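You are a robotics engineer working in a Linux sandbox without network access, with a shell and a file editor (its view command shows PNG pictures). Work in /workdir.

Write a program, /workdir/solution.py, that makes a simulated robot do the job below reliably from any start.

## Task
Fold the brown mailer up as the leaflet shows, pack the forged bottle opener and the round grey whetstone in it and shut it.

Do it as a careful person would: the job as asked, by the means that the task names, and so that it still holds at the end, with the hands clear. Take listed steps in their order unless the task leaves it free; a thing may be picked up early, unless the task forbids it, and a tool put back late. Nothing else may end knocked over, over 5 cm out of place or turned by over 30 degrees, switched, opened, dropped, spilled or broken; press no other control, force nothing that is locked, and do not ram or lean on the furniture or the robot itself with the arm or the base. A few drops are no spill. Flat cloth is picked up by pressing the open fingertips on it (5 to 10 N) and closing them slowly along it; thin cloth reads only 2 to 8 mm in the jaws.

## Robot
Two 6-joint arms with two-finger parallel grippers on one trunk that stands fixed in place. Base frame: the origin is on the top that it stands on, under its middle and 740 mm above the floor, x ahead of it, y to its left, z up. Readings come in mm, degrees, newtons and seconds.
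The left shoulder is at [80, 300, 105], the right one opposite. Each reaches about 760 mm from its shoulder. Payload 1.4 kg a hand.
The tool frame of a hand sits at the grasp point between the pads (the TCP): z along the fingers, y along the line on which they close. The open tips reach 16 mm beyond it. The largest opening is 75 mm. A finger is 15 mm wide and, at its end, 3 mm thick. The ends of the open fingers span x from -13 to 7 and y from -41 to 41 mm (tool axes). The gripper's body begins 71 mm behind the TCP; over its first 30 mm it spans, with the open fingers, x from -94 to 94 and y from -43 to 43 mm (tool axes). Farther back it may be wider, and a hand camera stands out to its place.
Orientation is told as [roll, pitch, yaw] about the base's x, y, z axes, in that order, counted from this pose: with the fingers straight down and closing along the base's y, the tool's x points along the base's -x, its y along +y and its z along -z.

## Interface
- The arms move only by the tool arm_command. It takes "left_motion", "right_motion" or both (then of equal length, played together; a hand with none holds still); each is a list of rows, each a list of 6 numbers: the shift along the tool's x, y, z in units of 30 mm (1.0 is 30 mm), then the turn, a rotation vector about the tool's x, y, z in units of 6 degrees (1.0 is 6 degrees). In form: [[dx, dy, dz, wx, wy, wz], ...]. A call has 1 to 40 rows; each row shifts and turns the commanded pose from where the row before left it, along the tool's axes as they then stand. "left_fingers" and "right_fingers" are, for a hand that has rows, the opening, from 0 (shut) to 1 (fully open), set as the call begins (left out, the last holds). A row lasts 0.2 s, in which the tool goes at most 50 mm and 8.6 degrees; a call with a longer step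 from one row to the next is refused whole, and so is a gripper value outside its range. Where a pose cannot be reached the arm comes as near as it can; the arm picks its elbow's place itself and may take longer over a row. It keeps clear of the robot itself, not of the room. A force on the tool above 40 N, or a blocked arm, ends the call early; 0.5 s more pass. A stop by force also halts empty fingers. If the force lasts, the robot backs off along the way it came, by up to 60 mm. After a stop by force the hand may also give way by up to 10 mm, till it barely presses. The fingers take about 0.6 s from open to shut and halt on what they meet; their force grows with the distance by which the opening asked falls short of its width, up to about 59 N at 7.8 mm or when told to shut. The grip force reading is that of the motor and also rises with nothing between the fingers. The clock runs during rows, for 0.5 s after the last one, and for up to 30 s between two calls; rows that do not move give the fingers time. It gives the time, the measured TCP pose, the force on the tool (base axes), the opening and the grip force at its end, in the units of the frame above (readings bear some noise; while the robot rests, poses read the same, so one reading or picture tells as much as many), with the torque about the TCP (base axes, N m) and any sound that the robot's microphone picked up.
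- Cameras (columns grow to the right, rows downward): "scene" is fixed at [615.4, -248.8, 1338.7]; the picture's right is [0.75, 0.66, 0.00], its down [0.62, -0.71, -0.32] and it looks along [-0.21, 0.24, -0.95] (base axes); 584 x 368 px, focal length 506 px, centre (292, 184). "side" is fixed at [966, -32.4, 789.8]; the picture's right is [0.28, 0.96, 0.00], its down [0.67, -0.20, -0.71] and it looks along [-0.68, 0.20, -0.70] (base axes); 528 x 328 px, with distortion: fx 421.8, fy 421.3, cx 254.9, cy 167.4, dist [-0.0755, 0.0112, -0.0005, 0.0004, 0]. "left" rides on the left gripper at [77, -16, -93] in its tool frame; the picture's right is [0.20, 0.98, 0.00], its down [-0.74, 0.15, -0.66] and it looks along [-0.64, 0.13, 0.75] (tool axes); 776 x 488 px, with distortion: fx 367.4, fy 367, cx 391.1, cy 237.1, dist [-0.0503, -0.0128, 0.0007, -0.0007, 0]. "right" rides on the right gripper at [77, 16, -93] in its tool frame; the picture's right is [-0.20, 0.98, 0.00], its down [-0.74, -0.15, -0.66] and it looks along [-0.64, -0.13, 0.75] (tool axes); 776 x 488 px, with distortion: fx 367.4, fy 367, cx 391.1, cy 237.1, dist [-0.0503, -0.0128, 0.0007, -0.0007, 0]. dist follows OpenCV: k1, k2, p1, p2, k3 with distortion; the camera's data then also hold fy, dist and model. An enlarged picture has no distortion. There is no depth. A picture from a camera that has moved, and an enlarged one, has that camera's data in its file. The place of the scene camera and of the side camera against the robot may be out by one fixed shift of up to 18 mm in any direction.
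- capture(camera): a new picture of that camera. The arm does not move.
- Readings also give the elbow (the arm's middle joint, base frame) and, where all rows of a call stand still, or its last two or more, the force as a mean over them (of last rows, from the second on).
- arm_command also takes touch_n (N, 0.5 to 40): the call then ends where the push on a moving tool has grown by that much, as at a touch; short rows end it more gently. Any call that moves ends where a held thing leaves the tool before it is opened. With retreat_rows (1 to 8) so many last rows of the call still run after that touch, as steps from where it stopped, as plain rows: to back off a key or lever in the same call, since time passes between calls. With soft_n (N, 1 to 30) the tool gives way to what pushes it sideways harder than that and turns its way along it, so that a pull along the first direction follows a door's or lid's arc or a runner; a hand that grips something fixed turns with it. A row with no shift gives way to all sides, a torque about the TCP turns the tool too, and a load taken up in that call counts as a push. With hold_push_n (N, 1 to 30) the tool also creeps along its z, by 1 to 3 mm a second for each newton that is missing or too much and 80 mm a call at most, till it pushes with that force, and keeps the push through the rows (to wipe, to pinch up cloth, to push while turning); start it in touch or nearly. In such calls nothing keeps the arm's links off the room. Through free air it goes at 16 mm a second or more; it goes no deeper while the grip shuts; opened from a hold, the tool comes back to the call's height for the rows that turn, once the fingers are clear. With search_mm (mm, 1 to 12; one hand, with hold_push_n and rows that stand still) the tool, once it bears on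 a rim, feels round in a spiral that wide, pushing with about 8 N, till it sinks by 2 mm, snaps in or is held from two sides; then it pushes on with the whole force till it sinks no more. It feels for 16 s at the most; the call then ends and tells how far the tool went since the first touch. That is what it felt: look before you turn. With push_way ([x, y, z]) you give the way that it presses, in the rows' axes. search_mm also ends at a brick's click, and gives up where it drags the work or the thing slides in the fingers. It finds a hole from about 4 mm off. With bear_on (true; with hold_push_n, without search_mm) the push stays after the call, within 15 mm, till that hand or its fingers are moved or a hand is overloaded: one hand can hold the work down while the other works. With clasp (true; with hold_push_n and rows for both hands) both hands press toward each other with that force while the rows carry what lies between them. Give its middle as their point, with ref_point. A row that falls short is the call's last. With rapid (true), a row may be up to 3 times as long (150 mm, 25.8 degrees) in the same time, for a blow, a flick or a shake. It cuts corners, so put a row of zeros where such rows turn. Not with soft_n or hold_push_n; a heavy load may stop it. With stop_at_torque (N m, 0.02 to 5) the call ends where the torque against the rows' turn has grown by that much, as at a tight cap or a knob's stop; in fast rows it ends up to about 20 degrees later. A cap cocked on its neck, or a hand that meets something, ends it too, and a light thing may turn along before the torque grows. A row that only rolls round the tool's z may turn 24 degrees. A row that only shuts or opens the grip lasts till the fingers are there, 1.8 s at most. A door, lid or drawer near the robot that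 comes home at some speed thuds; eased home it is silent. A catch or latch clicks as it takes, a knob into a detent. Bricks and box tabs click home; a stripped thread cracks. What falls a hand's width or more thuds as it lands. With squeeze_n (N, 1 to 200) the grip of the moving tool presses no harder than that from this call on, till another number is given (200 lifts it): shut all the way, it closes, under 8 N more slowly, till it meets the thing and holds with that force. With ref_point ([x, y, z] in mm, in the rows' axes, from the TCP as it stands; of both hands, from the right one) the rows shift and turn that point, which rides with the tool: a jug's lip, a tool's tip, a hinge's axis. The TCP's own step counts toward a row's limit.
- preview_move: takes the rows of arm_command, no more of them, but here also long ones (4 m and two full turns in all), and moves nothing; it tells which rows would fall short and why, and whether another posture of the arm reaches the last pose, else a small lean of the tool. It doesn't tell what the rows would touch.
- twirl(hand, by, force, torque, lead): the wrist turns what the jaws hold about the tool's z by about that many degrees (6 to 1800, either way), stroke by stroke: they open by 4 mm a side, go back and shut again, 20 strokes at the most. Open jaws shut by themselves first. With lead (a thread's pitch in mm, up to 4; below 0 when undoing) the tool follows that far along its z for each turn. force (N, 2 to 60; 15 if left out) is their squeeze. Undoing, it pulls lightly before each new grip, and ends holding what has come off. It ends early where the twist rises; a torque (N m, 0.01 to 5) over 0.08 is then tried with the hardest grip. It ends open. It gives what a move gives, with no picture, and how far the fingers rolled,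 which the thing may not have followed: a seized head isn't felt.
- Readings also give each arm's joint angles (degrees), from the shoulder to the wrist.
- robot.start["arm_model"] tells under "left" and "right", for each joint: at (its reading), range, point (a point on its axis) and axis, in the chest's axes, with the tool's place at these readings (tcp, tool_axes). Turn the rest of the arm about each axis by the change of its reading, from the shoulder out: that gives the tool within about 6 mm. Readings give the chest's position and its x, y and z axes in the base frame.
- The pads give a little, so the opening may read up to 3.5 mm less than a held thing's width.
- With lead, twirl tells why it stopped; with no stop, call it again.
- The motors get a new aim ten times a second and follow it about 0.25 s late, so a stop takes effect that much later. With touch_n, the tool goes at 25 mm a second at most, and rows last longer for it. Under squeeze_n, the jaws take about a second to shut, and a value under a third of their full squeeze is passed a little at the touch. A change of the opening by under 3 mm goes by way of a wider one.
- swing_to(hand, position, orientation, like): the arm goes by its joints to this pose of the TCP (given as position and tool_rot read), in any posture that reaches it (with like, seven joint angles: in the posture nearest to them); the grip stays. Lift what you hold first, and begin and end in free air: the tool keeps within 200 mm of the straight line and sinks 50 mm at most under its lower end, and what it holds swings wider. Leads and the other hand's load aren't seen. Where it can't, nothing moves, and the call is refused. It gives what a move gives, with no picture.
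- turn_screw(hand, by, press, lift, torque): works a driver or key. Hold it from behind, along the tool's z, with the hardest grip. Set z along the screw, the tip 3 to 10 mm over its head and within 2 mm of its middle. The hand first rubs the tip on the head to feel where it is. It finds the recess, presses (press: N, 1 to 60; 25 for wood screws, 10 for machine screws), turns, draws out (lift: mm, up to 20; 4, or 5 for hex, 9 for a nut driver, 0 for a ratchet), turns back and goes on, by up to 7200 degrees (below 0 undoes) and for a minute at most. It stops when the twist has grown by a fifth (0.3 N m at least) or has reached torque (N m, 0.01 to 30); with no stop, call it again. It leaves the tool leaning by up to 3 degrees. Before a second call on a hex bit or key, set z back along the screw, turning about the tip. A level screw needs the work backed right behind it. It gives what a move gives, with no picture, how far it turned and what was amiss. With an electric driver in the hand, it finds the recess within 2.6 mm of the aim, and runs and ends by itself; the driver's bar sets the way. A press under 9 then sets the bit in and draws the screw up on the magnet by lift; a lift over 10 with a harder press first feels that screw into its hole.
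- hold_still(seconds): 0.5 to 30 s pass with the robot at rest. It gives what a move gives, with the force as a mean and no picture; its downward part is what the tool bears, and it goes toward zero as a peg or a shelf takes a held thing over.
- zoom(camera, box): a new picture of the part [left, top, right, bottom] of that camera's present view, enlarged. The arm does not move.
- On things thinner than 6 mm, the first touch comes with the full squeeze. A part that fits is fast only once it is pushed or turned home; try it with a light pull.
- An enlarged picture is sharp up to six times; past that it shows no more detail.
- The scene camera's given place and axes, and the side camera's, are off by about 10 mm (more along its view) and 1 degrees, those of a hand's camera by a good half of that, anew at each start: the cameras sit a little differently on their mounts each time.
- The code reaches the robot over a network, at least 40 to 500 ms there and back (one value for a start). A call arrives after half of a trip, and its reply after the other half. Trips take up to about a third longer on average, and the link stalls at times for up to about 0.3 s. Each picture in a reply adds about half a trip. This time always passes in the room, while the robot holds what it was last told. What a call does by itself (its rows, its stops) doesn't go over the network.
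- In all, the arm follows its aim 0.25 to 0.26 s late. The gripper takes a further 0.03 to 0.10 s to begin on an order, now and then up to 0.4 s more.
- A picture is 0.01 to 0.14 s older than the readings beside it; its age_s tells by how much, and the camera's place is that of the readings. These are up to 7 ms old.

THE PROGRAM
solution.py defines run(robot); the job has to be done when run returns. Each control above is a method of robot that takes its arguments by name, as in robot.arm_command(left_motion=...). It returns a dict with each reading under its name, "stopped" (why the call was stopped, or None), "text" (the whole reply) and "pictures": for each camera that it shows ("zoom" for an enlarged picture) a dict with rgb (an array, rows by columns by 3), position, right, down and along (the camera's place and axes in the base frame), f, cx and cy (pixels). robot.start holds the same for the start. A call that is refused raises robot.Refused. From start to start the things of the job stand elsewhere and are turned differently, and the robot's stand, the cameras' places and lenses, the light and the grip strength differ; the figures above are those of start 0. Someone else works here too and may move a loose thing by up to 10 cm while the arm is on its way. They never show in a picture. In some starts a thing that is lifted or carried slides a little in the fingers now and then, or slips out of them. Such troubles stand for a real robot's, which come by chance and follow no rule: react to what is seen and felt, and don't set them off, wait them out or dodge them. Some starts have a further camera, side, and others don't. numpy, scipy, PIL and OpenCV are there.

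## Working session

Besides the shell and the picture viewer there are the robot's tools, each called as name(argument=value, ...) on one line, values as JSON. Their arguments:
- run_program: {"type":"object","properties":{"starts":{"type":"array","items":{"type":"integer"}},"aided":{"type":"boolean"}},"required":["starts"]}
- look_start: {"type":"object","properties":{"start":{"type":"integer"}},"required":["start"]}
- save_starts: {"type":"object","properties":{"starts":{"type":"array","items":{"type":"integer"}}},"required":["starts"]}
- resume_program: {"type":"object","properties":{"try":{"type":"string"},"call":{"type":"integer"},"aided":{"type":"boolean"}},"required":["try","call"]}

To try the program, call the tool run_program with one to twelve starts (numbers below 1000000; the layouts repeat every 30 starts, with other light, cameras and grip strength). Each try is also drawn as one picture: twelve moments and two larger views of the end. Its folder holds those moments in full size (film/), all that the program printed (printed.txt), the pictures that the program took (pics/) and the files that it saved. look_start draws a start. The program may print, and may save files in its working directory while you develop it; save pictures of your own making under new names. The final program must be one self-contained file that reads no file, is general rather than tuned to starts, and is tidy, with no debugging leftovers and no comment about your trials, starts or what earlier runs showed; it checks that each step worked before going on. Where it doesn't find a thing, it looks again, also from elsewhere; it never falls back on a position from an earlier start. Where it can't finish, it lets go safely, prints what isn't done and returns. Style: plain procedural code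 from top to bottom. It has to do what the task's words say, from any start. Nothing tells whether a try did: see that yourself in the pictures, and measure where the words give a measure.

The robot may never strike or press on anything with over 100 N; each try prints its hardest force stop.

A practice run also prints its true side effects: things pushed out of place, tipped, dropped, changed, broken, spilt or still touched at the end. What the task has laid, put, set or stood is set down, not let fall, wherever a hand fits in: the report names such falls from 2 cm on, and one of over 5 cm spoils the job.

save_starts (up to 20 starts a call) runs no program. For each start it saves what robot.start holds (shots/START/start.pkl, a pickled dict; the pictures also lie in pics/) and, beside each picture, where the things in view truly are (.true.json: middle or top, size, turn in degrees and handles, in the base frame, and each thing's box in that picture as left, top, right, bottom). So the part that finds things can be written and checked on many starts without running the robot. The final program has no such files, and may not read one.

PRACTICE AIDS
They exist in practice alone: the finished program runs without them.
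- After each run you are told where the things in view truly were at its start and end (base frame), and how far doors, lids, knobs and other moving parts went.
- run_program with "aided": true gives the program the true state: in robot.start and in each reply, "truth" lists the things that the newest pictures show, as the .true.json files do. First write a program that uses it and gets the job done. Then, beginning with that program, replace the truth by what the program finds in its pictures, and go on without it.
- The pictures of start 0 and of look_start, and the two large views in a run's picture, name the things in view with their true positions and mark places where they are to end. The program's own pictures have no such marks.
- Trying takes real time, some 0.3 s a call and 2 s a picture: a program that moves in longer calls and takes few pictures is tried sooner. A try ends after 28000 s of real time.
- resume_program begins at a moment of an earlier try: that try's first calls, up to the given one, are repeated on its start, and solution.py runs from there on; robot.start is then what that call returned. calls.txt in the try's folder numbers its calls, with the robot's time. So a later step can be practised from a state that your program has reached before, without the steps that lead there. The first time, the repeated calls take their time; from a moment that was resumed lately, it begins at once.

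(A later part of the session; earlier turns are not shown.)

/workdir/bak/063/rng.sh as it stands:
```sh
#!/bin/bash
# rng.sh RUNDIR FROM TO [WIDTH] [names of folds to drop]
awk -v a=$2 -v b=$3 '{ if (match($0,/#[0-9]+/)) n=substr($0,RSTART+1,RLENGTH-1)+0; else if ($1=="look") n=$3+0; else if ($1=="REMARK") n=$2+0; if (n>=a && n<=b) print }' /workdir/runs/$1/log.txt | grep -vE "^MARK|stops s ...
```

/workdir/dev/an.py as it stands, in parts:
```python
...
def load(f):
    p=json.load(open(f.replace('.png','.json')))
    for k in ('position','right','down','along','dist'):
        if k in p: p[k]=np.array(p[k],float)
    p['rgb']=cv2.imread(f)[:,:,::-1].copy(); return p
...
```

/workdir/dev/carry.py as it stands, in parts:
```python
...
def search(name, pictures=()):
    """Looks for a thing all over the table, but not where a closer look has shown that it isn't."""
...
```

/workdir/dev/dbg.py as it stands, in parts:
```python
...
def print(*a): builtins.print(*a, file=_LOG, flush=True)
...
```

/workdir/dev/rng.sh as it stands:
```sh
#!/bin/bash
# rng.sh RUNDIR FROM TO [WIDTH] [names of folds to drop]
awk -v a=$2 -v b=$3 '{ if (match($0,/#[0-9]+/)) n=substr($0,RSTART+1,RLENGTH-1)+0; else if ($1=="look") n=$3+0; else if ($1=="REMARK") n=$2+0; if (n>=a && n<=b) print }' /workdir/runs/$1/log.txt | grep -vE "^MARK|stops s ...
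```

```bash
cd /workdir; dev/rng.sh 065_start82 186 330 170 "fe|be" | grep -v "RANGE" | cut -c1-150
```

```text
DONE turn the left ears in #186 | [231 2 -88]
 look left 188 562 0.71 [234.7 2.9 -87.5] front=76(0)
holding #190 L [-40 -60 31] w2 off [-2 0 -1] | [231 2 -88] 2.0 1 back=71 front=76
 look right 193 656 0.80 [251.3 34.5 -89.8] back=71(1)
shifted #193 R [245 7 78] w24 off [-1 0 -1] L [-40 -60 31] w2 off [-3 -1 -2] | [246 32 -91] 3.0 1 back=71 front=77
tipped #194 L [-57 -59 54] w2 off [-2 1 0] | [247 42 -91] 44.0 23 back=71 front=76 outer-=20 top-=3 
lowered #196 R [154 -5 18] w24 off [0 0 -1] L [-44 -63 24] w2 off [-6 -3 -9] | [247 34 -90] back=71 outer+=40 top+=8 inner+=7 front=78 outer-=7 
raised #197 R [124 -6 45] w24 off [0 -1 -1] | [247 34 -90] back=71 outer+=76 front=78 outer-=7 
over #199 R [89 0 54] w60 off [3 2 4] L [-41 -53 26] w2 off [-3 -2 -7] | [247 34 -90] back=71 outer+=90 top+=65 inner+=22 front=92 outer-=3 
caught #200 R [84 -1 54] w48 off [1 2 2] L [-41 -53 26] w2 off [-3 -2 -7] | [247 34 -90] back=72 outer+=90 top+=70 inner+=24 front=92 outer-=3 
 look left 206 378 0.49 [254.7 38.3 -90.5] front=82(1) back=73(1) front ear-=77(1) back ear-=81(1)
 look left 208 246 0.38 [253.1 39.8 -90.6] front=82(1) back=74(1) front ear-=78(1) back ear-=81(1)
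landed #209 L [-103 2 54] w50 off [-1 -2 -1] | [248 38 -91] outer+=90 top+=71 inner+=22 outer-=5 
pressed #210 L [-103 -2 50] w37 off [-5 -4 -2] | [248 38 -91] outer+=89 top+=72 inner+=21 outer-=5 
pressed #211 L [-99 -3 46] w22 off [-4 -3 -1] | [248 38 -91] outer+=89 top+=72 inner+=21 outer-=5 
pinch #212 R [79 0 51] w41 off [-7 3 4] | [248 38 -91] outer+=86 top+=85 inner+=20 outer-=5 
pinch #213 R [83 -1 49] w35 off [-6 3 5] | [248 38 -91] outer+=89 top+=89 inner+=22 outer-=5 
pinch #214 R [90 -2 46] w30 off [-1 3 3] | [248 38 -91] outer+=90 top+=99 inner+=26 outer-=5 
pinch #215 R [94 -3 44] w28 off [3 3 1] | [248 38 -91] outer+=90 top+=99 inner+=39 outer-=5 
shut #216 R [95 -2 51] w16 off [1 1 5] | [248 38 -91] 4.0 1 outer+=90 top+=97 inner+=62 outer-=5 
roll #217 R [95 -2 51] w14 off [1 1 5] | [248 38 -91] 4.0 1 outer+=90 top+=97 inner+=62 outer-=5 
roll #218 R [95 -2 50] w13 off [1 1 4] | [248 38 -91] 2.0 1 outer+=90 top+=97 inner+=62 outer-=5 
roll #219 R [96 -2 50] w12 off [2 1 3] | [248 39 -91] outer+=89 top+=96 inner+=64 outer-=5 
roll #220 R [97 -2 50] w11 off [2 1 4] | [248 39 -91] outer+=89 top+=96 inner+=65 outer-=5 
roll #221 R [97 -2 51] w11 off [3 1 5] | [248 39 -91] outer+=89 top+=96 inner+=65 outer-=5 
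back #222 R [97 -4 49] w13 off [0 -2 -2] | [248 39 -91] outer+=89 top+=97 inner+=64 outer-=5 
back #223 R [97 -4 49] w14 off [0 -3 -3] | [248 39 -91] outer+=89 top+=97 inner+=64 outer-=5 
back #224 R [97 -4 49] w14 off [0 -3 -2] | [248 39 -91] outer+=89 top+=97 inner+=64 outer-=5 
back #225 R [96 -5 49] w14 off [-1 -4 -2] | [248 39 -91] outer+=90 top+=92 inner+=68 outer-=5 
roll #226 R [96 -2 53] w12 off [-1 -1 2] | [248 39 -91] outer+=90 top+=92 inner+=69 outer-=5 
roll #227 R [97 -1 54] w10 off [0 0 3] | [248 39 -90] outer+=90 top+=93 inner+=68 outer-=5 
roll #228 R [98 -1 55] w10 off [1 0 4] | [248 39 -90] outer+=89 top+=93 inner+=70 outer-=5
back #229 R [97 -3 53] w11 off [-1 -2 -2] | [248 39 -90] outer+=89 top+=94 inner+=69 outer-=5
back #230 R [97 -4 53] w11 off [-1 -2 -3] | [248 39 -90] outer+=89 top+=94 inner+=68 outer-=5
back #231 R [97 -4 53] w11 off [-1 -3 -2] | [248 39 -90] outer+=89 top+=94 inner+=68 outer-=5
back #232 R [97 -5 53] w11 off [-1 -3 -2] | [248 39 -90] outer+=89 top+=94 inner+=68 outer-=5
roll #233 R [98 -2 57] w10 off [0 -1 1] | [249 39 -90] outer+=89 top+=93 inner+=69 outer-=5
back #234 R [98 -4 56] w10 off [0 -2 -1] | [249 39 -90] outer+=89 top+=94 inner+=68 outer-=5
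back #235 R [98 -4 56] w9 off [0 -2 -1] | [249 39 -90] outer+=89 top+=94 inner+=68 outer-=5
 REMARK 236 ['stopped in row 4 (right hand): the held thing left the tool; the commanded pose is now the measured one']
back #237 R [98 -3 59] w0 off [0 -2 3] | [249 39 -90] outer+=85 top+=85 inner+=34 outer-=5
back #238 R [98 -4 59] w0 off [0 -3 2] | [249 39 -90] outer+=85 top+=85 inner+=34 outer-=5
opened #239 R [96 -3 56] w26 off [-2 -1 0] | [249 39 -90] outer+=83 top+=73 inner+=49 outer-=5
Trouble: the side wall's tabs did not click.
RETRY #239 | [249 39 -90] outer+=83 top+=73 inner+=49 outer-=5
 again scene [251.2 33.5 -89.8] 0.79186666
 look left 251 725 0.63 [250.9 38.2 -90.6] front=82(1) back=80(0) outer+=58(5) top+=60(9) inner+=32(11)
 look right 252 694 0.81 [257.3 40.8 -89.3] front=79(0) back=79(0) outer+=51(1) top+=52(7) inner+=44(7)
 look left 254 438 0.60 [257.1 42.4 -89.6] front=77(0)
holding #256 L [-40 -61 32] w3 off [-2 -1 -1] | [249 38 -91] 2.0 1 back=79 top+=57 inner+=40 front=77 outer-=5
 look right 259 431 0.92 [254.2 32.5 -90.1] back=78(0)
shifted #259 R [241 -3 77] w24 off [-3 -4 -6] L [-41 -62 30] w3 off [-3 0 -3] | [246 32 -91] back=78 outer+=51 top+=57 inner+=40 front=78 outer-=5
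tipped #260 L [-58 -61 53] w3 off [-3 -1 -1] | [246 38 -91] 43.0 23 back=78 outer+=51 top+=57 front=77 outer-=20 
lowered #262 R [150 -7 18] w24 off [-4 -2 -1] L [-44 -63 25] w3 off [-6 -3 -7] | [247 29 -91] back=78 outer+=51 top+=57 inner+=40 front=78 outer-=8 
raised #263 R [119 -7 45] w24 off [-5 -2 -1] | [247 29 -91] back=78 outer+=83 top+=56 inner+=40 front=78 outer-=8 
over #265 R [74 -3 76] w60 off [-12 -1 26] L [-42 -53 27] w3 off [-4 -2 -7] | [247 30 -91] back=77 outer+=90 top+=55 inner+=40 front=92 outer-=5
caught #266 R [78 -2 70] w48 off [-5 1 19] L [-42 -53 27] w3 off [-4 -1 -7] | [248 30 -91] back=77 outer+=90 top+=55 inner+=40 front=92 outer-=5
 look left 272 252 0.37 [255. 38.9 -89.4] front=83(1) back=80(1) front ear-=77(1) back ear-=81(1)
 look left 274 263 0.47 [254. 39.7 -89.4] front=83(1) back=80(1) front ear-=78(1) back ear-=82(1)
landed #275 L [-104 -3 51] w44 off [-2 -4 -2] | [253 39 -89] outer+=91 top+=54 inner+=40 outer-=5 
pressed #276 L [-103 -4 48] w34 off [-5 -5 -2] | [253 39 -89] outer+=91 top+=54 inner+=40 outer-=5 
pressed #277 L [-98 -5 46] w24 off [-2 -5 -1] | [253 39 -89] outer+=91 top+=54 inner+=40 outer-=5 
pinch #278 R [70 5 72] w42 off [-17 9 25] | [253 40 -89] outer+=91 top+=54 inner+=40 outer-=5 
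pinch #279 R [84 8 65] w36 off [-4 13 21] | [254 41 -89] outer+=91 top+=54 inner+=40 outer-=5 
pinch #280 R [91 9 61] w30 off [0 14 18] | [254 42 -89] outer+=90 top+=66 inner+=40 outer-=5 
pinch #281 R [93 9 59] w27 off [1 14 16] | [254 42 -89] outer+=90 top+=74 inner+=44 outer-=5 
shut #282 R [96 10 65] w0 off [1 1 5] | [254 43 -89] outer+=73 top+=68 inner+=42 outer-=6 
roll #283 R [94 9 63] w0 off [-1 1 3] | [254 43 -89] outer+=72 top+=70 inner+=44 outer-=6 
Trouble: the side wall is not between the fingers.
RETRY #283 | [254 43 -89] outer+=72 top+=70 inner+=44 outer-=6 
 again scene [249.2 39. -90.1] 0.8160698
 look left 295 665 0.67 [250.5 39.9 -90. ] front=81(1) back=81(0) outer+=99(3) top+=60(17) inner+=2(16)
 look right 296 716 0.81 [259.5 42.9 -88.2] front=78(0) back=80(0) outer+=52(1) top+=61(10) inner+=36(10)
 look left 298 375 0.52 [258.3 45.5 -88.4] front=77(0)
holding #300 L [-39 -60 32] w2 off [-1 0 0] | [254 42 -89] 2.0 1 back=79 top+=57 inner+=40 front=77 outer-=6 
 look right 303 361 0.81 [254.5 33.1 -89.5] back=79(0)
shifted #303 R [245 -3 77] w24 off [-2 -3 -5] L [-40 -63 31] w2 off [-1 -1 -2] | [248 31 -90] back=79 outer+=52 top+=57 inner+=40 front=78 outer-=6 
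tipped #304 L [-57 -61 52] w2 off [-2 -1 -2] | [248 38 -91] 42.0 23 back=78 outer+=52 top+=57 front=77 outer-=20 
lowered #306 R [150 -7 18] w24 off [-4 -2 -2] L [-44 -63 26] w2 off [-6 -3 -7] | [250 31 -90] back=78 outer+=52 top+=57 inner+=40 front=78 outer-=8 
raised #307 R [120 -7 45] w24 off [-4 -2 -1] | [250 31 -90] back=78 outer+=82 top+=57 inner+=40 front=77 outer-=8 
over #309 R [83 -5 53] w60 off [-3 -3 3] L [-41 -53 27] w2 off [-3 -2 -6] | [250 31 -90] back=78 outer+=76 top+=62 inner+=47 front=92 outer-=4 
caught #310 R [83 -5 51] w46 off [0 -2 0] L [-41 -53 27] w2 off [-3 -2 -6] | [250 31 -90] back=80 outer+=85 top+=49 inner+=62 front=92 outer-=5 
 look left 316 324 0.45 [256.9 35.3 -89.9] front=81(1) back=80(1) front ear-=78(1) back ear-=82(1)
 look left 318 277 0.50 [257. 34.8 -90. ] front=82(1) back=82(1) front ear-=78(1) back ear-=83(1)
landed #319 L [-102 -5 54] w43 off [0 -4 1] | [250 34 -90] outer+=80 top+=65 inner+=51 outer-=5 
pressed #320 L [-103 -4 50] w33 off [-5 -4 0] | [250 34 -90] outer+=78 top+=67 inner+=51 outer-=5 
pressed #321 L [-102 -4 47] w22 off [-7 -4 1] | [250 34 -90] outer+=78 top+=67 inner+=51 outer-=5 
pinch #322 R [81 -4 47] w43 off [-5 0 1] | [250 34 -90] outer+=81 top+=63 inner+=61 outer-=5 
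pinch #323 R [86 -4 43] w35 off [-2 1 -1] | [250 34 -90] outer+=86 top+=74 inner+=61 outer-=5 
pinch #324 R [89 -5 40] w29 off [-1 0 -2] | [250 34 -90] outer+=90 top+=86 inner+=60 front=90 outer-=5 
pinch #325 R [96 -7 41] w26 off [4 -1 -2] | [249 34 -91] 3.0 1 outer+=90 top+=96 inner+=63 outer-=5 
shut #326 R [94 -6 49] w14 off [0 1 6] | [249 35 -91] 6.0 3 outer+=90 top+=69 inner+=108 outer-=6 
roll #327 R [94 -7 47] w10 off [0 0 4] | [249 35 -91] 5.0 2 outer+=90 top+=62 inner+=118 outer-=6 
roll #328 R [94 -7 44] w9 off [0 0 1] | [249 35 -91] 3.0 1 outer+=90 top+=60 inner+=119 outer-=6 
back #329 R [95 -11 39] w12 off [1 -4 -4] | [248 36 -92] outer+=90 top+=73 inner+=107 outer-=6 
 REMARK 330 ['heard: click, click']
back #330 R [95 -12 39] w13 off [1 -6 -5] | [247 37 -92] outer+=90 top+=80 inner+=101 outer-=6 
```

```bash
cd /workdir; cat > tmp/q4.py <<'E'
import re,sys,glob
for d in sorted(sum((glob.glob('/workdir/runs/%s*'%a) for a in sys.argv[1:]),[])):
    L=open(d+'/log.txt').read().split('\n'); cur=None
    for l in L:
        m=re.match(r'(caught|pinch|shut|roll|back|opened) #(\d+) t\d+ ([LR]) \[([^]]*)\] w(\d+) off \[([^]]*)\]',l)
        if 'REMARK' in l and 'click' in l and cur is not None: cur['click']=1
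        if not m: continue
        k=m.group(1); tag='+' if m.group(3)=='R' else '-'
        g=lambda n:(re.search(r'(?<![a-z])~?%s=(-?\d+)'%re.escape(n+tag),l) or [0,'?'])[1]
        rec='%s w%s %s/%s'%(','.join(m.group(4).split()),m.group(5),g('top'),g('inner'))
        if k=='caught': cur={'c':rec,'r':[],'b':0,'click':0}
        if cur is None: continue
        if k=='pinch': cur['p']=rec
        if k=='shut': cur['s']=rec
        if k=='roll': cur['r'].append(rec)
        if k=='opened':
            print(d[-11:],tag,'c',cur['c'],'| p',cur['p'],'| s',cur['s'],'| r%d'%len(cur['r']),cur['r'][min(4,len(cur['r'])-1)],'OK' if cur['click'] else 'FAIL'); cur=None
E
python3 tmp/q4.py 063 064 065
```

```text
063_start60 + c 84,-1,55 w48 71/22 | p 93,-4,44 w27 99/49 | s 93,-3,51 w18 97/61 | r2 96,-2,50 w9 68/111 OK
063_start60 - c -81,-3,51 w50 99/11 | p -96,-3,48 w28 88/68 | s -93,-2,55 w16 73/98 | r2 -94,-3,54 w9 60/120 OK
063_start63 + c 80,-2,58 w48 68/27 | p 95,-4,46 w30 92/58 | s 94,-3,55 w15 74/95 | r2 95,-3,51 w8 60/120 OK
063_start63 - c -83,0,48 w48 99/13 | p -95,2,43 w27 98/60 | s -94,3,46 w21 82/82 | r2 -96,4,46 w10 60/120 OK
063_start64 + c 84,-2,56 w48 70/24 | p 94,-3,47 w28 95/45 | s 95,-4,51 w16 95/64 | r3 94,-2,52 w9 69/109 OK
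063_start64 - c -77,5,65 w49 76/10 | p -86,4,65 w27 91/11 | s -89,11,85 w0 69/6 | r1 -87,13,87 w0 72/6 FAIL
063_start64 - c -78,5,62 w48 84/8 | p -85,4,63 w27 90/11 | s -88,12,82 w0 70/7 | r1 -86,13,85 w0 72/7 FAIL
063_start70 + c 86,-1,53 w48 72/21 | p 95,-4,44 w27 100/42 | s 95,-4,50 w17 98/60 | r4 97,-3,49 w10 75/96 FAIL
063_start70 + c 88,-6,45 w48 55/60 | p 92,-6,42 w27 77/76 | s 94,-7,45 w13 69/106 | r1 94,-5,48 w9 60/120 FAIL
063_start70 - c -82,4,62 w49 82/9 | p -91,2,62 w28 90/33 | s -94,4,80 w11 91/70 | r2 -95,6,79 w10 88/76 FAIL
063_start72 + c 85,-3,52 w48 68/29 | p 94,-3,43 w30 90/56 | s 96,-2,51 w13 69/105 | r1 97,-2,48 w10 61/118 OK
063_start72 - c -84,-1,48 w48 97/11 | p -96,-1,42 w28 99/57 | s -95,1,46 w18 76/92 | r2 -96,0,45 w9 60/120 OK
063_start76 + c 83,-2,55 w48 68/35 | p 95,-3,44 w27 93/63 | s 94,-2,53 w14 70/104 | r1 95,-2,51 w10 61/119 OK
063_start76 - c -85,-2,49 w48 98/9 | p -95,-3,46 w27 99/52 | s -94,-1,49 w21 97/62 | r2 -96,-2,51 w9 64/116 OK
063_start78 + c 80,-2,58 w48 68/29 | p 95,-3,43 w25 99/56 | s 94,-2,51 w16 75/94 | r2 95,-1,48 w9 60/120 OK
063_start78 - c -110,-2,38 w53 24/10 | p -87,-5,44 w27 20/8 | s -90,-2,49 w7 13/-4 | r1 -88,-2,50 w6 12/-2 FAIL
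063_start84 + c 85,0,58 w48 69/23 | p 95,-2,47 w27 88/57 | s 94,-2,56 w14 74/95 | r1 95,-1,54 w9 61/118 FAIL
063_start84 + c 91,-2,51 w48 45/69 | p 69,0,61 w34 5/108 | s 95,-1,67 w8 34/80 | r1 100,-1,66 w0 37/77 FAIL
063_start84 - c -94,-6,52 w48 65/22 | p -89,-3,58 w27 70/25 | s -94,-1,68 w0 61/16 | r1 -95,-2,71 w0 56/15 FAIL
063_start84 - c -82,-5,59 w48 71/26 | p -92,-5,55 w28 59/70 | s -93,-4,68 w14 49/98 | r4 -96,-2,69 w9 30/119 FAIL
063_start84 - c -81,-3,52 w49 24/88 | p -91,-1,61 w32 17/93 | s -95,1,69 w0 38/74 | r1 -94,1,67 w0 38/75 FAIL
063_start84 - c -85,0,54 w49 28/85 | p -89,-5,65 w43 5/105 | s -93,-5,75 w35 5/105 | r4 -100,0,71 w15 -5/115 FAIL
064_start68 + c 84,-1,53 w48 72/26 | p 94,-3,43 w26 99/50 | s 94,-3,49 w18 97/62 | r2 97,-1,47 w9 69/111 OK
064_start68 - c -86,-4,49 w49 98/11 | p -94,-5,45 w27 99/52 | s -94,-5,52 w19 88/74 | r2 -96,-5,51 w9 61/118 OK
065_start62 + c 82,-2,58 w48 70/23 | p 94,-3,47 w26 89/58 | s 94,-3,54 w14 74/96 | r1 95,-2,53 w9 61/119 OK
065_start62 - c -83,-1,49 w48 98/11 | p -93,-3,42 w27 98/57 | s -89,1,45 w17 76/92 | r1 -88,3,47 w10 63/117 OK
065_start69 + c 81,-1,55 w48 66/38 | p 90,-4,48 w27 44/106 | s 94,-3,50 w24 42/112 | r10 92,-4,55 w15 36/115 FAIL
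065_start75 + c 82,-3,58 w48 67/27 | p 95,-5,44 w27 97/56 | s 94,-4,52 w17 77/91 | r2 95,-4,49 w9 60/120 OK
065_start75 - c -81,-2,50 w49 99/12 | p -96,-1,45 w27 98/61 | s -93,1,52 w18 74/96 | r2 -94,1,49 w9 60/120 OK
065_start77 + c 82,0,57 w48 67/33 | p 95,-3,43 w28 97/58 | s 94,-2,52 w17 77/91 | r2 96,0,48 w8 60/120 OK
065_start77 - c -84,-1,50 w48 98/11 | p -95,-1,46 w27 99/57 | s -93,0,54 w18 82/84 | r2 -95,-1,51 w9 60/119 OK
065_start79 + c 84,-1,55 w48 69/28 | p 95,-2,45 w27 99/53 | s 94,-2,48 w19 90/72 | r2 95,-1,50 w9 67/113 OK
065_start79 - c -82,-2,49 w48 98/11 | p -95,-3,45 w27 99/55 | s -93,-2,53 w19 83/81 | r2 -96,-2,51 w9 62/118 OK
065_start80 + c 83,-1,57 w48 68/26 | p 95,-2,44 w27 100/53 | s 93,-1,50 w20 97/62 | r2 95,0,51 w9 73/107 OK
065_start80 - c -81,-1,48 w48 98/11 | p -95,2,44 w27 99/56 | s -94,4,49 w20 85/78 | r2 -96,4,47 w9 60/120 OK
065_start81 + c 82,0,57 w48 69/27 | p 95,-2,45 w27 99/50 | s 93,0,51 w19 97/61 | r3 97,1,51 w9 66/113 OK
065_start81 - c -82,-3,48 w50 97/11 | p -94,-5,44 w27 98/55 | s -93,-5,53 w18 82/84 | r2 -95,-4,49 w9 64/116 OK
065_start82 + c 84,-1,54 w48 70/24 | p 94,-3,44 w28 99/39 | s 95,-2,51 w16 97/62 | r9 97,-2,51 w11 96/65 FAIL
065_start82 + c 83,-5,51 w46 49/62 | p 96,-7,41 w26 96/63 | s 94,-6,49 w14 69/108 | r2 94,-7,44 w9 60/119 OK
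065_start82 - c -85,-4,49 w49 94/9 | p -94,-4,44 w27 97/50 | s -95,-3,47 w19 95/64 | r5 -96,-4,50 w11 72/98 OK
065_start83 + c 82,0,55 w48 71/25 | p 94,-3,45 w28 96/49 | s 94,-2,52 w18 96/63 | r5 95,-1,51 w11 68/100 OK
065_start83 - c -84,-2,48 w53 98/10 | p -96,-2,44 w26 98/62 | s -93,-1,50 w19 79/88 | r2 -92,-1,48 w8 60/119 OK
065_start86 + c 80,-1,56 w48 68/29 | p 94,-3,44 w25 94/59 | s 94,-3,52 w16 75/94 | r2 96,-3,49 w8 60/120 OK
065_start86 - c -84,-1,47 w50 97/12 | p -95,1,41 w30 98/56 | s -93,2,45 w19 78/89 | r2 -95,3,44 w9 60/120 OK
065_start87 + c 81,1,57 w48 67/35 | p 95,-3,43 w25 90/68 | s 94,-1,49 w15 71/102 | r2 94,0,47 w9 59/120 OK
065_start87 - c -87,-3,49 w48 85/9 | p -93,-6,47 w27 92/36 | s -97,-6,50 w12 88/74 | r2 -98,-6,52 w8 63/117 OK
065_start88 + c 81,-1,59 w48 68/27 | p 92,-5,45 w30 83/68 | s 96,-5,53 w12 69/111 | r2 96,-5,50 w9 59/120 OK
065_start88 - c -86,-4,49 w49 95/9 | p -95,-5,45 w27 98/47 | s -94,-5,50 w16 84/80 | r2 -96,-5,51 w9 60/120 OK
```

```bash
cd /workdir; for s in 62 87 88 80; do echo == $s; a=$(grep -oP "MARK s17 \K\d+" runs/065_start$s/log.txt); dev/rng.sh 065_start$s $a $((a+32)) 150 "fe|be|outer|top|inner|wing" | grep -vE "RANGE" | cut -c1-110; done
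```

```text
== 62
 look left 524 501 0.70 [247.3 1.9 -87.5] back=91(1) lid=1(1) tuck=73(1)
tuck #524 R [131 -14 204] w0 off [9 0 -1] | [260 2 -88] lid=3 tuck=72
DONE fold the tuck #524 | [260 2 -88] lid=3 tuck=72
 look left 526 519 0.67 [247. 0.7 -88. ] back=92(1) lid=1(1) tuck=75(1)
 look right 527 371 0.80 [248.3 0.8 -87.8] back=91(1) lid=3(1) tuck=74(1)
over #527 R [96 9 205] w22 off [8 -1 -2] | [260 2 -88] lid=3 tuck=72
half #534 R [6 -24 125] w22 off [6 2 7] | [260 2 -88] back=91 front=87 lid=47 tuck=78
backed #536 L [-3 63 36] w0 off [-8 4 -6] | [260 2 -88] back=91 front=87 lid=48 tuck=78
wide #538 R [5 -29 115] w72 off [5 7 4] | [260 2 -88] back=91 front=87 lid=45 tuck=72
pinch #539 R [6 -28 111] w60 off [6 2 6] | [258 2 -88] back=91 front=87 lid=47 tuck=77
pinch #540 R [7 -26 109] w52 off [7 -1 6] | [258 2 -88] back=91 front=87 lid=48 tuck=85
pinch #541 R [7 -24 108] w40 off [7 -4 6] | [258 2 -88] back=91 front=87 lid=51 tuck=94
pinch #542 R [7 -22 108] w36 off [7 -5 6] | [258 2 -87] back=91 front=87 lid=51 tuck=100
pinch #543 R [7 -22 108] w30 off [7 -7 7] | [258 2 -87] back=91 front=87 lid=52 tuck=106
lid 58 #544 R [7 -25 103] w30 off [7 -4 9] | [258 2 -88] back=91 front=87 lid=56 tuck=106
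lid 65 #545 R [7 -28 96] w30 off [7 -4 10] | [258 2 -88] back=91 front=87 lid=61 tuck=103
lid 72 #546 R [6 -30 90] w30 off [6 -3 11] | [258 2 -88] back=91 front=87 lid=66 tuck=103
opened #547 R [5 -44 82] w70 off [5 3 10] | [254 2 -87] back=91 front=87 lid=62 tuck=103
lid 78 3 #549 R [5 -48 71] w70 off [5 1 6] | [254 2 -87] back=91 front=87 lid=72 tuck=101
lid 84 3 #550 R [5 -49 65] w70 off [5 1 7] | [254 2 -87] back=91 front=87 lid=78 tuck=98
lid 90 3 #551 R [5 -50 55] w70 off [5 0 5] | [254 2 -87] back=91 front=87 lid=86 tuck=93
lid 90 6 #552 R [6 -52 52] w70 off [6 -2 2] | [254 2 -87] back=91 front=87 lid=88 tuck=91
 look left 556 496 0.87 [242.8 -1.7 -86.8] lid=89(0)
free #556 R [189 -14 149] w70 off [6 -1 -1] | [254 2 -87] lid=88
DONE shut the lid #556 | [254 2 -87] lid=88
== 87
 look left 405 521 0.68 [247.3 -0.6 -89.4] back=91(1) lid=0(1) tuck=80(1)
tuck #405 R [127 -7 200] w0 off [4 3 -5] | [250 -7 -91] lid=3 tuck=79
DONE fold the tuck #405 | [250 -7 -91] lid=3 tuck=79
 look left 407 541 0.72 [245.9 -1.9 -89.7] back=91(1) lid=0(1) tuck=82(1)
 look right 408 348 0.77 [246.9 -0.5 -89.5] back=92(1) lid=1(2) tuck=79(1)
over #408 R [96 14 203] w22 off [3 3 -3] | [250 -7 -91] lid=3 tuck=79
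half #415 R [2 -24 121] w22 off [2 1 3] | [250 -7 -91] front=87 back=91 lid=49 tuck=90
backed #417 L [8 64 45] w0 off [3 5 3] | [250 -7 -91] front=87 back=91 lid=49 tuck=90
wide #419 R [2 -26 109] w72 off [2 10 -1] | [250 -7 -91] front=87 back=91 lid=46 tuck=78
pinch #420 R [3 -25 106] w58 off [3 5 1] | [248 -7 -91] front=87 back=91 lid=48 tuck=88
pinch #421 R [4 -23 105] w51 off [4 3 2] | [248 -7 -91] front=87 back=91 lid=48 tuck=97
pinch #422 R [4 -20 104] w43 off [4 1 2] | [248 -7 -91] front=87 back=91 lid=50 tuck=108
pinch #423 R [4 -17 103] w34 off [4 0 2] | [247 -7 -91] front=87 back=91 lid=50 tuck=121
pinch #424 R [4 -13 104] w29 off [4 1 3] | [247 -7 -91] front=87 back=91 lid=49 tuck=134
lid 58 #425 R [3 -13 103] w28 off [3 7 9] | [246 -7 -91] front=87 back=91 lid=48 tuck=137
lid 65 #426 R [3 -15 99] w29 off [3 9 13] | [246 -7 -91] front=87 back=91 lid=51 tuck=137
 REMARK 427 ['stopped in row 2 (right hand): the held thing left the tool; the commanded pose is now the measu
lid 72 #428 R [2 -20 87] w31 off [2 7 8] | [245 -7 -91] front=87 back=91 lid=62 tuck=136
opened #429 R [2 -38 78] w70 off [2 9 6] | [238 -6 -92] front=87 back=91 lid=60 tuck=98
lid 78 3 #431 R [2 -38 76] w70 off [2 11 12] | [238 -6 -92] front=87 back=91 lid=60 tuck=98
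lid 84 3 #432 R [1 -37 75] w71 off [1 13 18] | [238 -6 -92] front=87 back=91 lid=60 tuck=98
lid 90 3 #433 R [-3 -35 74] w71 off [-3 15 24] | [239 -3 -92] front=87 back=91 lid=60 tuck=98
lid 90 6 #434 R [-2 -35 72] w71 off [-2 15 23] | [239 -3 -92] front=87 back=91 lid=60 tuck=98
 REMARK 436 ['stopped in row 4 (right hand): the held thing left the tool; the commanded pose is now the measu
== 88
 look left 401 449 0.58 [245.7 -1.5 -87.8] back=93(1) lid=5(1) tuck=84(1)
tuck #401 R [123 -14 198] w0 off [-1 3 -7] | [255 1 -88] lid=10 tuck=79
DONE fold the tuck #401 | [255 1 -88] lid=10 tuck=79
 look left 403 458 0.58 [244.7 -1.7 -88. ] back=93(1) lid=6(1) tuck=83(1)
 look right 404 331 0.79 [247. -0.9 -87.8] back=92(1) lid=8(2) tuck=79(1)
over #404 R [91 9 198] w22 off [0 1 -9] | [255 1 -88] lid=10 tuck=79
 REMARK 411 ['stopped in row 2 (right hand): the held thing left the tool; the commanded pose is now the measu
half #412 R [0 -24 119] w19 off [0 2 1] | [255 1 -88] front=87 back=91 lid=52 tuck=101
backed #414 L [5 65 43] w0 off [0 6 1] | [256 1 -88] front=87 back=91 lid=52 tuck=90
wide #416 R [0 -33 108] w72 off [0 2 -2] | [255 1 -88] front=87 back=91 lid=55 tuck=78
pinch #417 R [0 -27 104] w58 off [0 3 -1] | [253 1 -87] front=87 back=91 lid=52 tuck=84
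pinch #418 R [0 -26 103] w49 off [0 0 0] | [252 1 -87] front=87 back=91 lid=54 tuck=93
pinch #419 R [1 -21 102] w41 off [1 0 0] | [252 1 -87] front=87 back=91 lid=53 tuck=111
pinch #420 R [1 -19 102] w36 off [1 -1 0] | [252 1 -87] front=87 back=91 lid=54 tuck=119
pinch #421 R [1 -16 102] w28 off [1 -2 1] | [252 1 -87] front=87 back=91 lid=53 tuck=132
lid 58 #422 R [0 -17 100] w30 off [0 3 7] | [252 1 -87] front=87 back=91 lid=54 tuck=131
lid 65 #423 R [0 -20 95] w31 off [0 4 9] | [252 1 -87] front=87 back=91 lid=59 tuck=130
lid 72 #424 R [0 -24 87] w31 off [0 3 9] | [251 1 -87] front=87 back=91 lid=67 tuck=128
opened #425 R [1 -42 76] w69 off [1 4 5] | [244 1 -88] front=88 back=91 lid=67 tuck=86
lid 78 3 #427 R [1 -49 64] w70 off [1 0 0] | [244 1 -88] front=88 back=91 lid=81 tuck=68
lid 84 3 #428 R [1 -49 62] w70 off [1 1 5] | [244 1 -88] front=88 back=91 lid=83 tuck=61
lid 90 3 #429 R [1 -47 59] w70 off [1 3 9] | [245 1 -88] front=91 back=91 lid=85 tuck=60
lid 90 6 #430 R [1 -49 59] w70 off [1 2 9] | [245 1 -88] front=91 back=91 lid=85 tuck=60
== 80
 look left 393 502 0.59 [239.4 -1. -90.6] back=91(1) lid=1(1) tuck=79(1)
tuck #393 R [121 -7 203] w0 off [-2 1 -2] | [249 2 -92] tuck=77 lid=5
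DONE fold the tuck #393 | [249 2 -92] tuck=77 lid=5
 look left 395 488 0.59 [237.7 -2.3 -91.1] back=92(1) lid=1(1) tuck=79(1)
 look right 396 405 0.83 [238. -1.2 -90.8] back=93(1) lid=2(1) tuck=77(1)
over #396 R [91 17 202] w22 off [-1 0 -3] | [249 2 -92] tuck=77 lid=5
half #403 R [-3 -36 121] w22 off [-3 -10 3] | [249 2 -92] front=87 tuck=77 lid=56 back=91
backed #405 L [7 64 39] w0 off [2 5 -3] | [249 2 -92] front=87 tuck=77 lid=56 back=91
wide #407 R [0 -34 106] w72 off [0 2 -4] | [249 2 -92] front=87 tuck=77 lid=58 back=91
pinch #408 R [1 -26 104] w57 off [1 4 -2] | [247 2 -92] front=87 tuck=78 lid=53 back=91
pinch #409 R [1 -25 102] w52 off [1 0 -1] | [247 2 -92] front=87 tuck=84 lid=54 back=91
pinch #410 R [2 -22 101] w43 off [2 -1 -1] | [247 2 -92] front=87 tuck=96 lid=55 back=91
pinch #411 R [2 -20 101] w34 off [2 -3 -1] | [247 2 -92] front=87 tuck=108 lid=56 back=91
pinch #412 R [2 -17 100] w29 off [2 -3 -1] | [247 2 -92] front=87 tuck=119 lid=57 back=91
lid 58 #413 R [2 -17 97] w33 off [2 3 4] | [247 2 -92] front=87 tuck=117 lid=57 back=91
lid 65 #414 R [1 -20 92] w29 off [1 5 6] | [246 2 -92] front=87 tuck=125 lid=62 back=91
lid 72 #415 R [1 -22 80] w33 off [1 6 2] | [246 2 -91] front=87 tuck=122 lid=70 back=91
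opened #416 R [2 -44 72] w70 off [2 2 1] | [246 2 -91] front=87 tuck=100 lid=73 back=91
lid 78 3 #418 R [2 -46 61] w70 off [2 2 -3] | [246 2 -91] front=87 tuck=95 lid=83 back=91
lid 84 3 #419 R [2 -47 54] w70 off [2 3 -3] | [246 2 -91] front=87 tuck=90 lid=89 back=91
lid 90 3 #420 R [2 -47 50] w70 off [2 3 1] | [246 2 -91] front=87 tuck=88 lid=91 back=91
lid 90 6 #421 R [2 -48 50] w70 off [2 2 0] | [246 2 -91] front=87 tuck=88 lid=91 back=91
 look left 425 515 0.87 [236.9 -3.5 -90.4] lid=90(0)
free #425 R [181 -14 147] w70 off [-1 1 -3] | [246 2 -91]
DONE shut the lid #425 | [246 2 -91]
```

```bash
cd /workdir; cat tmp/ed.py; cat dev/rl.py; for s in 62 75 77 79 80 81 82 83 86 87 88; do echo -n "$s: "; grep -A1 "   tray" runs/065_start$s/log.txt | grep "tray" | sed 's/   tray//; s/  */ /g' | tr '\n' ' '; grep "grasp whet" runs/065_start$s/log.txt | tail -1 | sed 's/np.float64//; s/   grasp whetstone//' | cut -c1-60; done
```

```text
import re
def sub(f,a,b,n=1):
    s=open('/workdir/dev/'+f).read(); assert s.count(a)>=1,(f,a); assert n!=1 or s.count(a)==1,(f,a,s.count(a)); open('/workdir/dev/'+f,'w').write(s.replace(a,b))
def func(f,name,new):
    s=open('/workdir/dev/'+f).read(); m=re.search(r'^def %s\(.*?(?=^\S|\Z)'%name,s[:],re.S|re.M) if 0 else None
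    i=s.index('\ndef %s('%name)+1; m=re.compile(r'^[^\s]',re.M).search(s,i+1); j=m.start() if m else len(s)
    open('/workdir/dev/'+f,'w').write((s[:i]+(new.strip('\n')+'\n\n\n' if new.strip() else '')+s[j:]).rstrip('\n')+'\n')
"""rl.py RUN:CALL,CALL 'loose dict' ['fold overrides']: replays looks"""
import sys; exec(open('/workdir/dev/ft.py').read().split("if __name__")[0].replace("L[i][3],T","(L[i-1][3],L[i][3]),T"))
def replay(arg,loose,over={},ims=None,**k):
    global call
    for name,h,p,(S0,S1),T in cases(arg):
        import copy; state.clear(); state.update(copy.deepcopy(S0)); state['folds']={**S1['folds'],**over}; call=lambda *a,**k:{'pictures':{h:p}}
        doubt(2,1); t=time.time(); f=look(h,loose,**k); F={TN[k]:t['now'] for k,t in T.items() if k in TN}
        print(arg.split(':')[0][4:],name[4:],h[0],'none' if f is None else '%d %.2f '%(f['good'],f['share'])+' '.join('%s=%.0f(%.0f)/%.0f[%d/%d]'%(n,f['folds'][n],s,F[n],f['hits'][NAMES.index(n)],f['seen'][NAMES.index(n)]) for n,s in zip(loose,f['sd'][6:])),'%.1fs'%(time.time()-t))
        if f and ims is not None: ims.append(draw(f,name))
def sheet(ims):
    c=2 if len(ims)<=4 else 3; ims+=[ims[0]*0]*(-len(ims)%c); im=np.vstack([np.hstack(ims[i:i+c]) for i in range(0,len(ims),c)]); k=min(1400/im.shape[1],1)
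    cv2.imwrite('/workdir/tmp/s.png',cv2.resize(im,None,fx=k,fy=k,interpolation=cv2.INTER_AREA))
62:  [[ 0.5 2.6 249.7 11.6 8.5 74.5 30. -8. ]  [[ -3. 6.1 279.9 -45.7 6.1 -176.9 30. 8. ]  ('left', 0, (-175.63474226497206), 25, 0)
75:  [[ 5.1 3.5 239.1 18.1 15.4 73.2 10. 0. ]  [[ -3. 6.1 265. -33.1 6.1 -179.9 30. 8. ]  ('left', 0, (-165.36172146162633), 25, 0)
77:  [[ -0. 4.8 236.9 -4.8 15.4 -72.9 10. 0. ]  [[ -3. 6.1 265.5 44.7 6.1 -180.3 30. -8. ]  ('left', 0, (-144.21892613810746), 25, 0)
79:  [[ -0.5 2.6 239.3 -26.7 12. 106.7 15. 0. ]  [[ 4. 5.7 262.5 20.6 15.5 -177. 30. 0. ]  ('left', 0, (-172.31327831853167), 46, 0)
80:  [[ 5.7 3.3 240.2 4.4 15.4 73.1 10. 0. ]  [[ -3. 6.1 267. -42.6 6.1 -180.3 30. 8. ]  ('left', 0, (-173.3547217897256), 25, 0)
81:  [[ -0. 2.5 231.4 35.9 12. 254. 15. 0. ]  [[ -3. 6.1 253.7 -28.4 6.1 -180.7 30. 8. ]  ('right', 0, (-131.18592516570965), 25, 0)
82:  [[ 3.2 3.2 243.4 -29.2 13.4 106.8 20. 0. ]  [[ -3. 6.1 268.9 27.2 6.1 -179.5 30. -8. ]  ('left', 0, (-170.11201118442222), 25, 0)
83:  [[ 7.4 3.2 243. 16.5 5. 75.6 25. -8. ]  [[ 1.1 4.7 260.9 -28.7 10.6 -180.3 30. 0. ]  ('left', 0, (-177.06432655357884), 42, 0)
86:  [[ -2.3 4.1 239.4 43.8 12. 252.9 15. 0. ]  [[ -3. 6.1 264.6 -23.7 6.1 -180.4 30. 8. ]  ('left', 0, (-236.80140948635182), 25, 0)
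87:  [[ 3.4 3.4 240.8 19.1 8.5 73.6 30. -8. ]  [[ -3. 6.1 266.9 -36.9 6.1 -179.4 30. 8. ]  ('left', 0, (-140.0), 25, 0)
88:  [[ 37.2 4. 235.5 30.3 18.2 253.6 15. 0. ]  [[ -3. 6.1 261.5 -27.9 6.1 -180. 30. 8. ]  ('left', 0, (127.3974377975002), 25, 0)
```

```bash
cd /workdir; grep -nE "search|grasp |near|park|lifted|Trouble|DONE (find|set)|^     " runs/065_start81/log.txt | head -70 | sed 's/np.float64//g; s/array//g; s/  */ /g' | cut -c1-170
```

```text
5: search bottle opener (([-276., -408., 210.]), np.float32(0.5201526))
6: search bottle opener (([ 40., -576., 285.]), np.float32(0.6113171))
7: search bottle opener (([ 52., -560., 275.]), np.float32(0.85001826))
8: search whetstone (([168., 124., 0.]), np.float32(0.77625465))
9:DONE find the things #16 t22 | box [ 210 -157 102] 2.0 0 
10: opener [ 47 -572 -84] z9 t0 tstone [169 132 -23] z9 t0 {'bottle opener': ([ 52., -560., 275.]), 'whetstone': ([168., 124., 0.])}
12:DONE set the bottle opener aside #16 t22 | box [ 210 -157 102] 2.0 0 
13: opener [ 47 -572 -84] z9 t0 tstone [169 132 -23] z9 t0 {'bottle opener': ([ 52., -560., 275.]), 'whetstone': ([168., 124., 0.])}
15: grasp whetstone ('right', 0, (-104.29032508181773), 25, 0)
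16: near [168. 166. 0.] 0.573792 [168. 124. 0.]
17: grasp whetstone ('right', 0, (-103.04848306828667), 25, 0)
18: near [172. 154. 0.] 0.63361984 [168. 166. 0.]
19: grasp whetstone ('right', 0, (-103.85793767576139), 25, 0)
20: near [180. 148. 0.] 0.5952573 [172. 154. 0.]
21: grasp whetstone ('right', 0, (-104.99507912917599), 25, 0)
22: near [188. 140. 0.] 0.61043537 [180. 148. 0.]
23: grasp whetstone ('right', 0, (-106.22019369560279), 25, 0)
24: near [196. 134. 0.] 0.6204884 [188. 140. 0.]
25: grasp whetstone ('right', 0, (-107.39911574409267), 25, 0)
26: near [202. 130. 0.] 0.62750196 [196. 134. 0.]
27:Trouble: the whetstone is still in the way.
30: grasp whetstone ('right', 0, (-108.274905162316), 25, 0)
31: near [210. 120. 0.] 0.6398138 [202. 130. 0.]
32: grasp whetstone ('right', 0, (-109.6538240580533), 25, 0)
33: near [230. 104. 0.] 0.64785933 [210. 120. 0.]
34: grasp whetstone ('right', 0, (-112.82097250935237), 25, 0)
35: near [244. 92. 0.] 0.6485168 [230. 104. 0.]
36: grasp whetstone ('right', 0, (-115.14478563067894), 25, 0)
37: near [256. 80. 0.] 0.6544663 [244. 92. 0.]
38: grasp whetstone ('right', 0, (-117.28420729362306), 25, 0)
39: near [272. 60. 0.] 0.6665752 [256. 80. 0.]
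40: grasp whetstone ('right', 0, (-120.49335840247566), 25, 0)
41: near [286. 40. 0.] 0.6809727 [272. 60. 0.]
42:Trouble: the whetstone is still in the way.
45: grasp whetstone ('right', 0, (-123.61222004737097), 25, 0)
46: near [296. 24. 0.] 0.680012 [286. 40. 0.]
47: grasp whetstone ('right', 0, (-126.06940989958102), 25, 0)
48: near [304. 8. 0.] 0.633446 [296. 24. 0.]
49: grasp whetstone ('right', 0, (-128.38653951768526), 25, 0)
50: near [312. -12. 0.] 0.6082177 [304. 8. 0.]
51: grasp whetstone ('right', 0, (-131.18592516570965), 25, 0)
52: near [312. -22. 0.] 0.61903304 [312. -12. 0.]
53:lifted -0 #186 t270 R [ 132 -134 25] w48 off [-2 3 -2] | box [ 198 -174 102] 2.0 0 
54: park [ 220. -550. 253.8] 90.0
56:DONE set the whetstone aside #192 t283 | box [ 198 -174 102] 2.0 0 
57: opener [ 47 -572 -84] z9 t0 tstone [ 209 -541 -31] z9 t0 {'bottle opener': ([ 52., -560., 275.]), 'whetstone': ([ 222.2, -553.4, 253.8])}
83: opener [ 47 -572 -84] z9 t0 tstone [ 209 -541 -31] z9 t0 {'bottle opener': ([ 52., -560., 275.]), 'whetstone': ([ 222.2, -553.4, 253.8])}
101: opener [ 47 -572 -84] z9 t0 tstone [ 209 -541 -31] z9 t0 {'bottle opener': ([ 52., -560., 275.]), 'whetstone': ([ 222.2, -553.4, 253.8])}
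110:nearer #287 t434 R [ 22 -43 35] w2 off [-3 8 1] | box [203 1 -90] 2.0 0 front=90
127: opener [ 47 -572 -84] z9 t0 tstone [ 209 -541 -31] z9 t0 {'bottle opener': ([ 52., -560., 275.]), 'whetstone': ([ 222.2, -553.4, 253.8])}
139: opener [ 47 -572 -84] z9 t0 tstone [ 209 -541 -31] z9 t0 {'bottle opener': ([ 52., -560., 275.]), 'whetstone': ([ 222.2, -553.4, 253.8])}
151: opener [ 47 -572 -84] z9 t0 tstone [ 209 -541 -31] z9 t0 {'bottle opener': ([ 52., -560., 275.]), 'whetstone': ([ 222.2, -553.4, 253.8])}
170: outer=86.0 top=85.8 inner=23.5 grip 0.0 40.8
172: outer=89.7 top=95.2 inner=24.0 grip 1.0 35.0
174: outer=90.4 top=99.4 inner=34.9 grip 2.3 30.2
176: outer=90.4 top=98.9 inner=50.3 grip 2.3 27.3
178: outer=90.4 top=97.4 inner=61.3 grip 27.7 18.9
180: outer=90.4 top=96.7 inner=62.3 grip 26.1 16.4
182: outer=90.4 top=71.7 inner=99.8 grip 24.9 11.0
184: outer=90.0 top=65.7 inner=113.1 grip 27.0 8.7
187: outer=90.4 top=81.6 inner=98.7 grip 30.5 10.7
189: outer=89.6 top=81.7 inner=97.6 grip 0.1 25.8
192: outer=90.4 top=87.3 inner=93.1 grip 42.8 0.1
194: outer=90.4 top=94.1 inner=86.4 grip 43.2 0.1
197: outer=89.5 top=92.9 inner=86.4 grip 43.3 0.1
199: opener [ 47 -572 -84] z9 t0 tstone [ 209 -541 -31] z9 t0 {'bottle opener': ([ 52., -560., 275.]), 'whetstone': ([ 222.2, -553.4, 253.8])}
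214: outer=87.4 top=96.7 inner=13.1 grip 0.6 41.4
216: outer=88.1 top=98.2 inner=25.3 grip 1.5 35.0
218: outer=89.3 top=98.1 inner=45.2 grip 3.1 28.9
221: outer=89.5 top=98.5 inner=54.7 grip 2.1 27.1
```

```bash
cd /workdir; cat > tmp/q5.py <<'E'
import pickle,sys,numpy as np
np.set_printoptions(precision=1,suppress=True,linewidth=200)
L=pickle.load(open('/workdir/runs/%s/log.pkl'%sys.argv[1],'rb')); a,b=int(sys.argv[2]),int(sys.argv[3]); h=sys.argv[4]
for n,name,r,S in L:
    if a<=n<=b:
        t=[x for x in r.get('truth') or [] if sys.argv[5] in x['name']]
        print(n,name,r.get(h+'_position'),r.get(h+'_tool_rot'),r.get(h+'_width'),r.get(h+'_contact_force'),[(x['centre'],x.get('tilt')) for x in t],S['calibrated'] if n==a else '',S['belief'][3:] if n==a else '')
E
python3 tmp/q5.py 065_start81 16 42 right whet; ls runs/065_start81/pics | head -30 | tr '\n' ' '
```

```text
16 capture None None None None [([169.0, 132.0, 9.0], 0)] {'left'} [ 0.9  1.4 -0.8  0.7  0.9 -2.   2.3 -1.2 -2.5  6.4  1.6  1.5]
17 arm_command [392.7, -299.4, 372.1] [0.8, -52.9, -0.6] 75.0 [1.5, -0.9, 2.0] [([169.0, 132.0, 9.0], 0)]  
18 preview_move None None None None [([169.0, 132.0, 9.0], 0)]  
19 arm_command [183.9, 131.1, 46.9] [1.1, -19.4, 75.3] 75.0 [0.2, 0.8, 1.2] [([169.0, 132.0, 9.0], 0)]  
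20 capture None None None None [([169.0, 132.0, 9.0], 0)]  
21 preview_move None None None None [([169.0, 132.0, 9.0], 0)]  
22 arm_command [183.7, 162.6, 22.6] [-0.3, -27.0, 74.8] 74.7 [-1.8, -3.1, 12.3] [([166.0, 138.0, 9.0], 0)]  
23 arm_command [194.5, 167.8, 22.3] [-0.6, -29.1, 75.0] 0.0 [0.6, -2.7, 10.3] [([177.0, 128.0, 9.0], 0)]  
24 arm_command [164.8, 174.9, 24.8] [4.0, -29.1, 74.9] 74.5 [-3.5, -2.9, 11.3] [([177.0, 128.0, 9.0], 0)]  
25 arm_command [186.2, 133.2, 48.2] [1.3, -20.0, 75.0] 75.0 [0.0, 0.4, -1.5] [([177.0, 128.0, 9.0], 0)]  
26 arm_command [394.6, -298.4, 374.8] [-0.2, -53.8, -0.5] 75.0 [1.2, 0.3, -0.1] [([177.0, 128.0, 9.0], 0)]  
27 arm_command [396.1, -299.8, 372.7] [0.0, -53.3, 0.1] 75.0 [-0.9, 1.1, -0.3] [([177.0, 128.0, 9.0], 0)]  
28 preview_move None None None None [([177.0, 128.0, 9.0], 0)]  
29 arm_command [184.1, 176.5, 45.5] [1.2, -19.3, 76.7] 75.0 [1.0, 0.8, 0.7] [([177.0, 128.0, 9.0], 0)]  
30 capture None None None None [([177.0, 128.0, 9.0], 0)]  
31 preview_move None None None None [([177.0, 128.0, 9.0], 0)]  
32 arm_command [189.7, 160.2, 23.0] [0.8, -29.1, 76.6] 74.8 [-2.8, -2.8, 12.7] [([177.0, 128.0, 9.0], 0)]  
33 arm_command [201.3, 161.0, 22.1] [-1.1, -30.2, 75.7] 0.1 [0.1, -2.4, 8.9] [([183.0, 123.0, 9.0], 0)]  
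34 arm_command [221.5, 156.2, 24.7] [-4.6, -30.7, 75.8] 74.4 [6.2, -3.3, 8.5] [([183.0, 123.0, 9.0], 0)]  
35 arm_command [185.8, 176.2, 48.1] [0.7, -19.9, 76.3] 75.1 [-0.4, -4.4, -1.4] [([183.0, 123.0, 9.0], 0)]  
36 arm_command [393.4, -300.7, 378.7] [0.0, -54.2, -0.8] 75.1 [0.6, 0.4, 2.1] [([183.0, 123.0, 9.0], 0)]  
37 arm_command [396.5, -301.3, 372.2] [-0.2, -52.7, 0.2] 75.1 [0.8, -0.3, 2.2] [([183.0, 123.0, 9.0], 0)]  
38 preview_move None None None None [([183.0, 123.0, 9.0], 0)]  
39 arm_command [186.5, 163.0, 47.3] [1.1, -19.5, 75.9] 75.1 [0.8, -0.8, 0.7] [([183.0, 123.0, 9.0], 0)]  
40 capture None None None None [([183.0, 123.0, 9.0], 0)]  
41 preview_move None None None None [([183.0, 123.0, 9.0], 0)]  
42 arm_command [195.2, 153.6, 22.7] [0.6, -29.0, 75.7] 74.7 [-2.5, -1.6, 11.7] [([183.0, 123.0, 9.0], 0)]  
000_left.json 000_left.png 000_right.json 000_right.png 000_scene.json 000_scene.png 000_side.json 000_side.png 001_scene.json 001_scene.png 002_side.json 002_side.png 007_right.json 007_right.png 008_right.json 008_right.png 013_left.json 013_left.png 014_left.json 014_left.png 018_scene.json 018_scene.png 019_side.json 019_side.png 024_right.json 024_right.png 037_right.json 037_right.png 049_right.json 049_right.png 
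```

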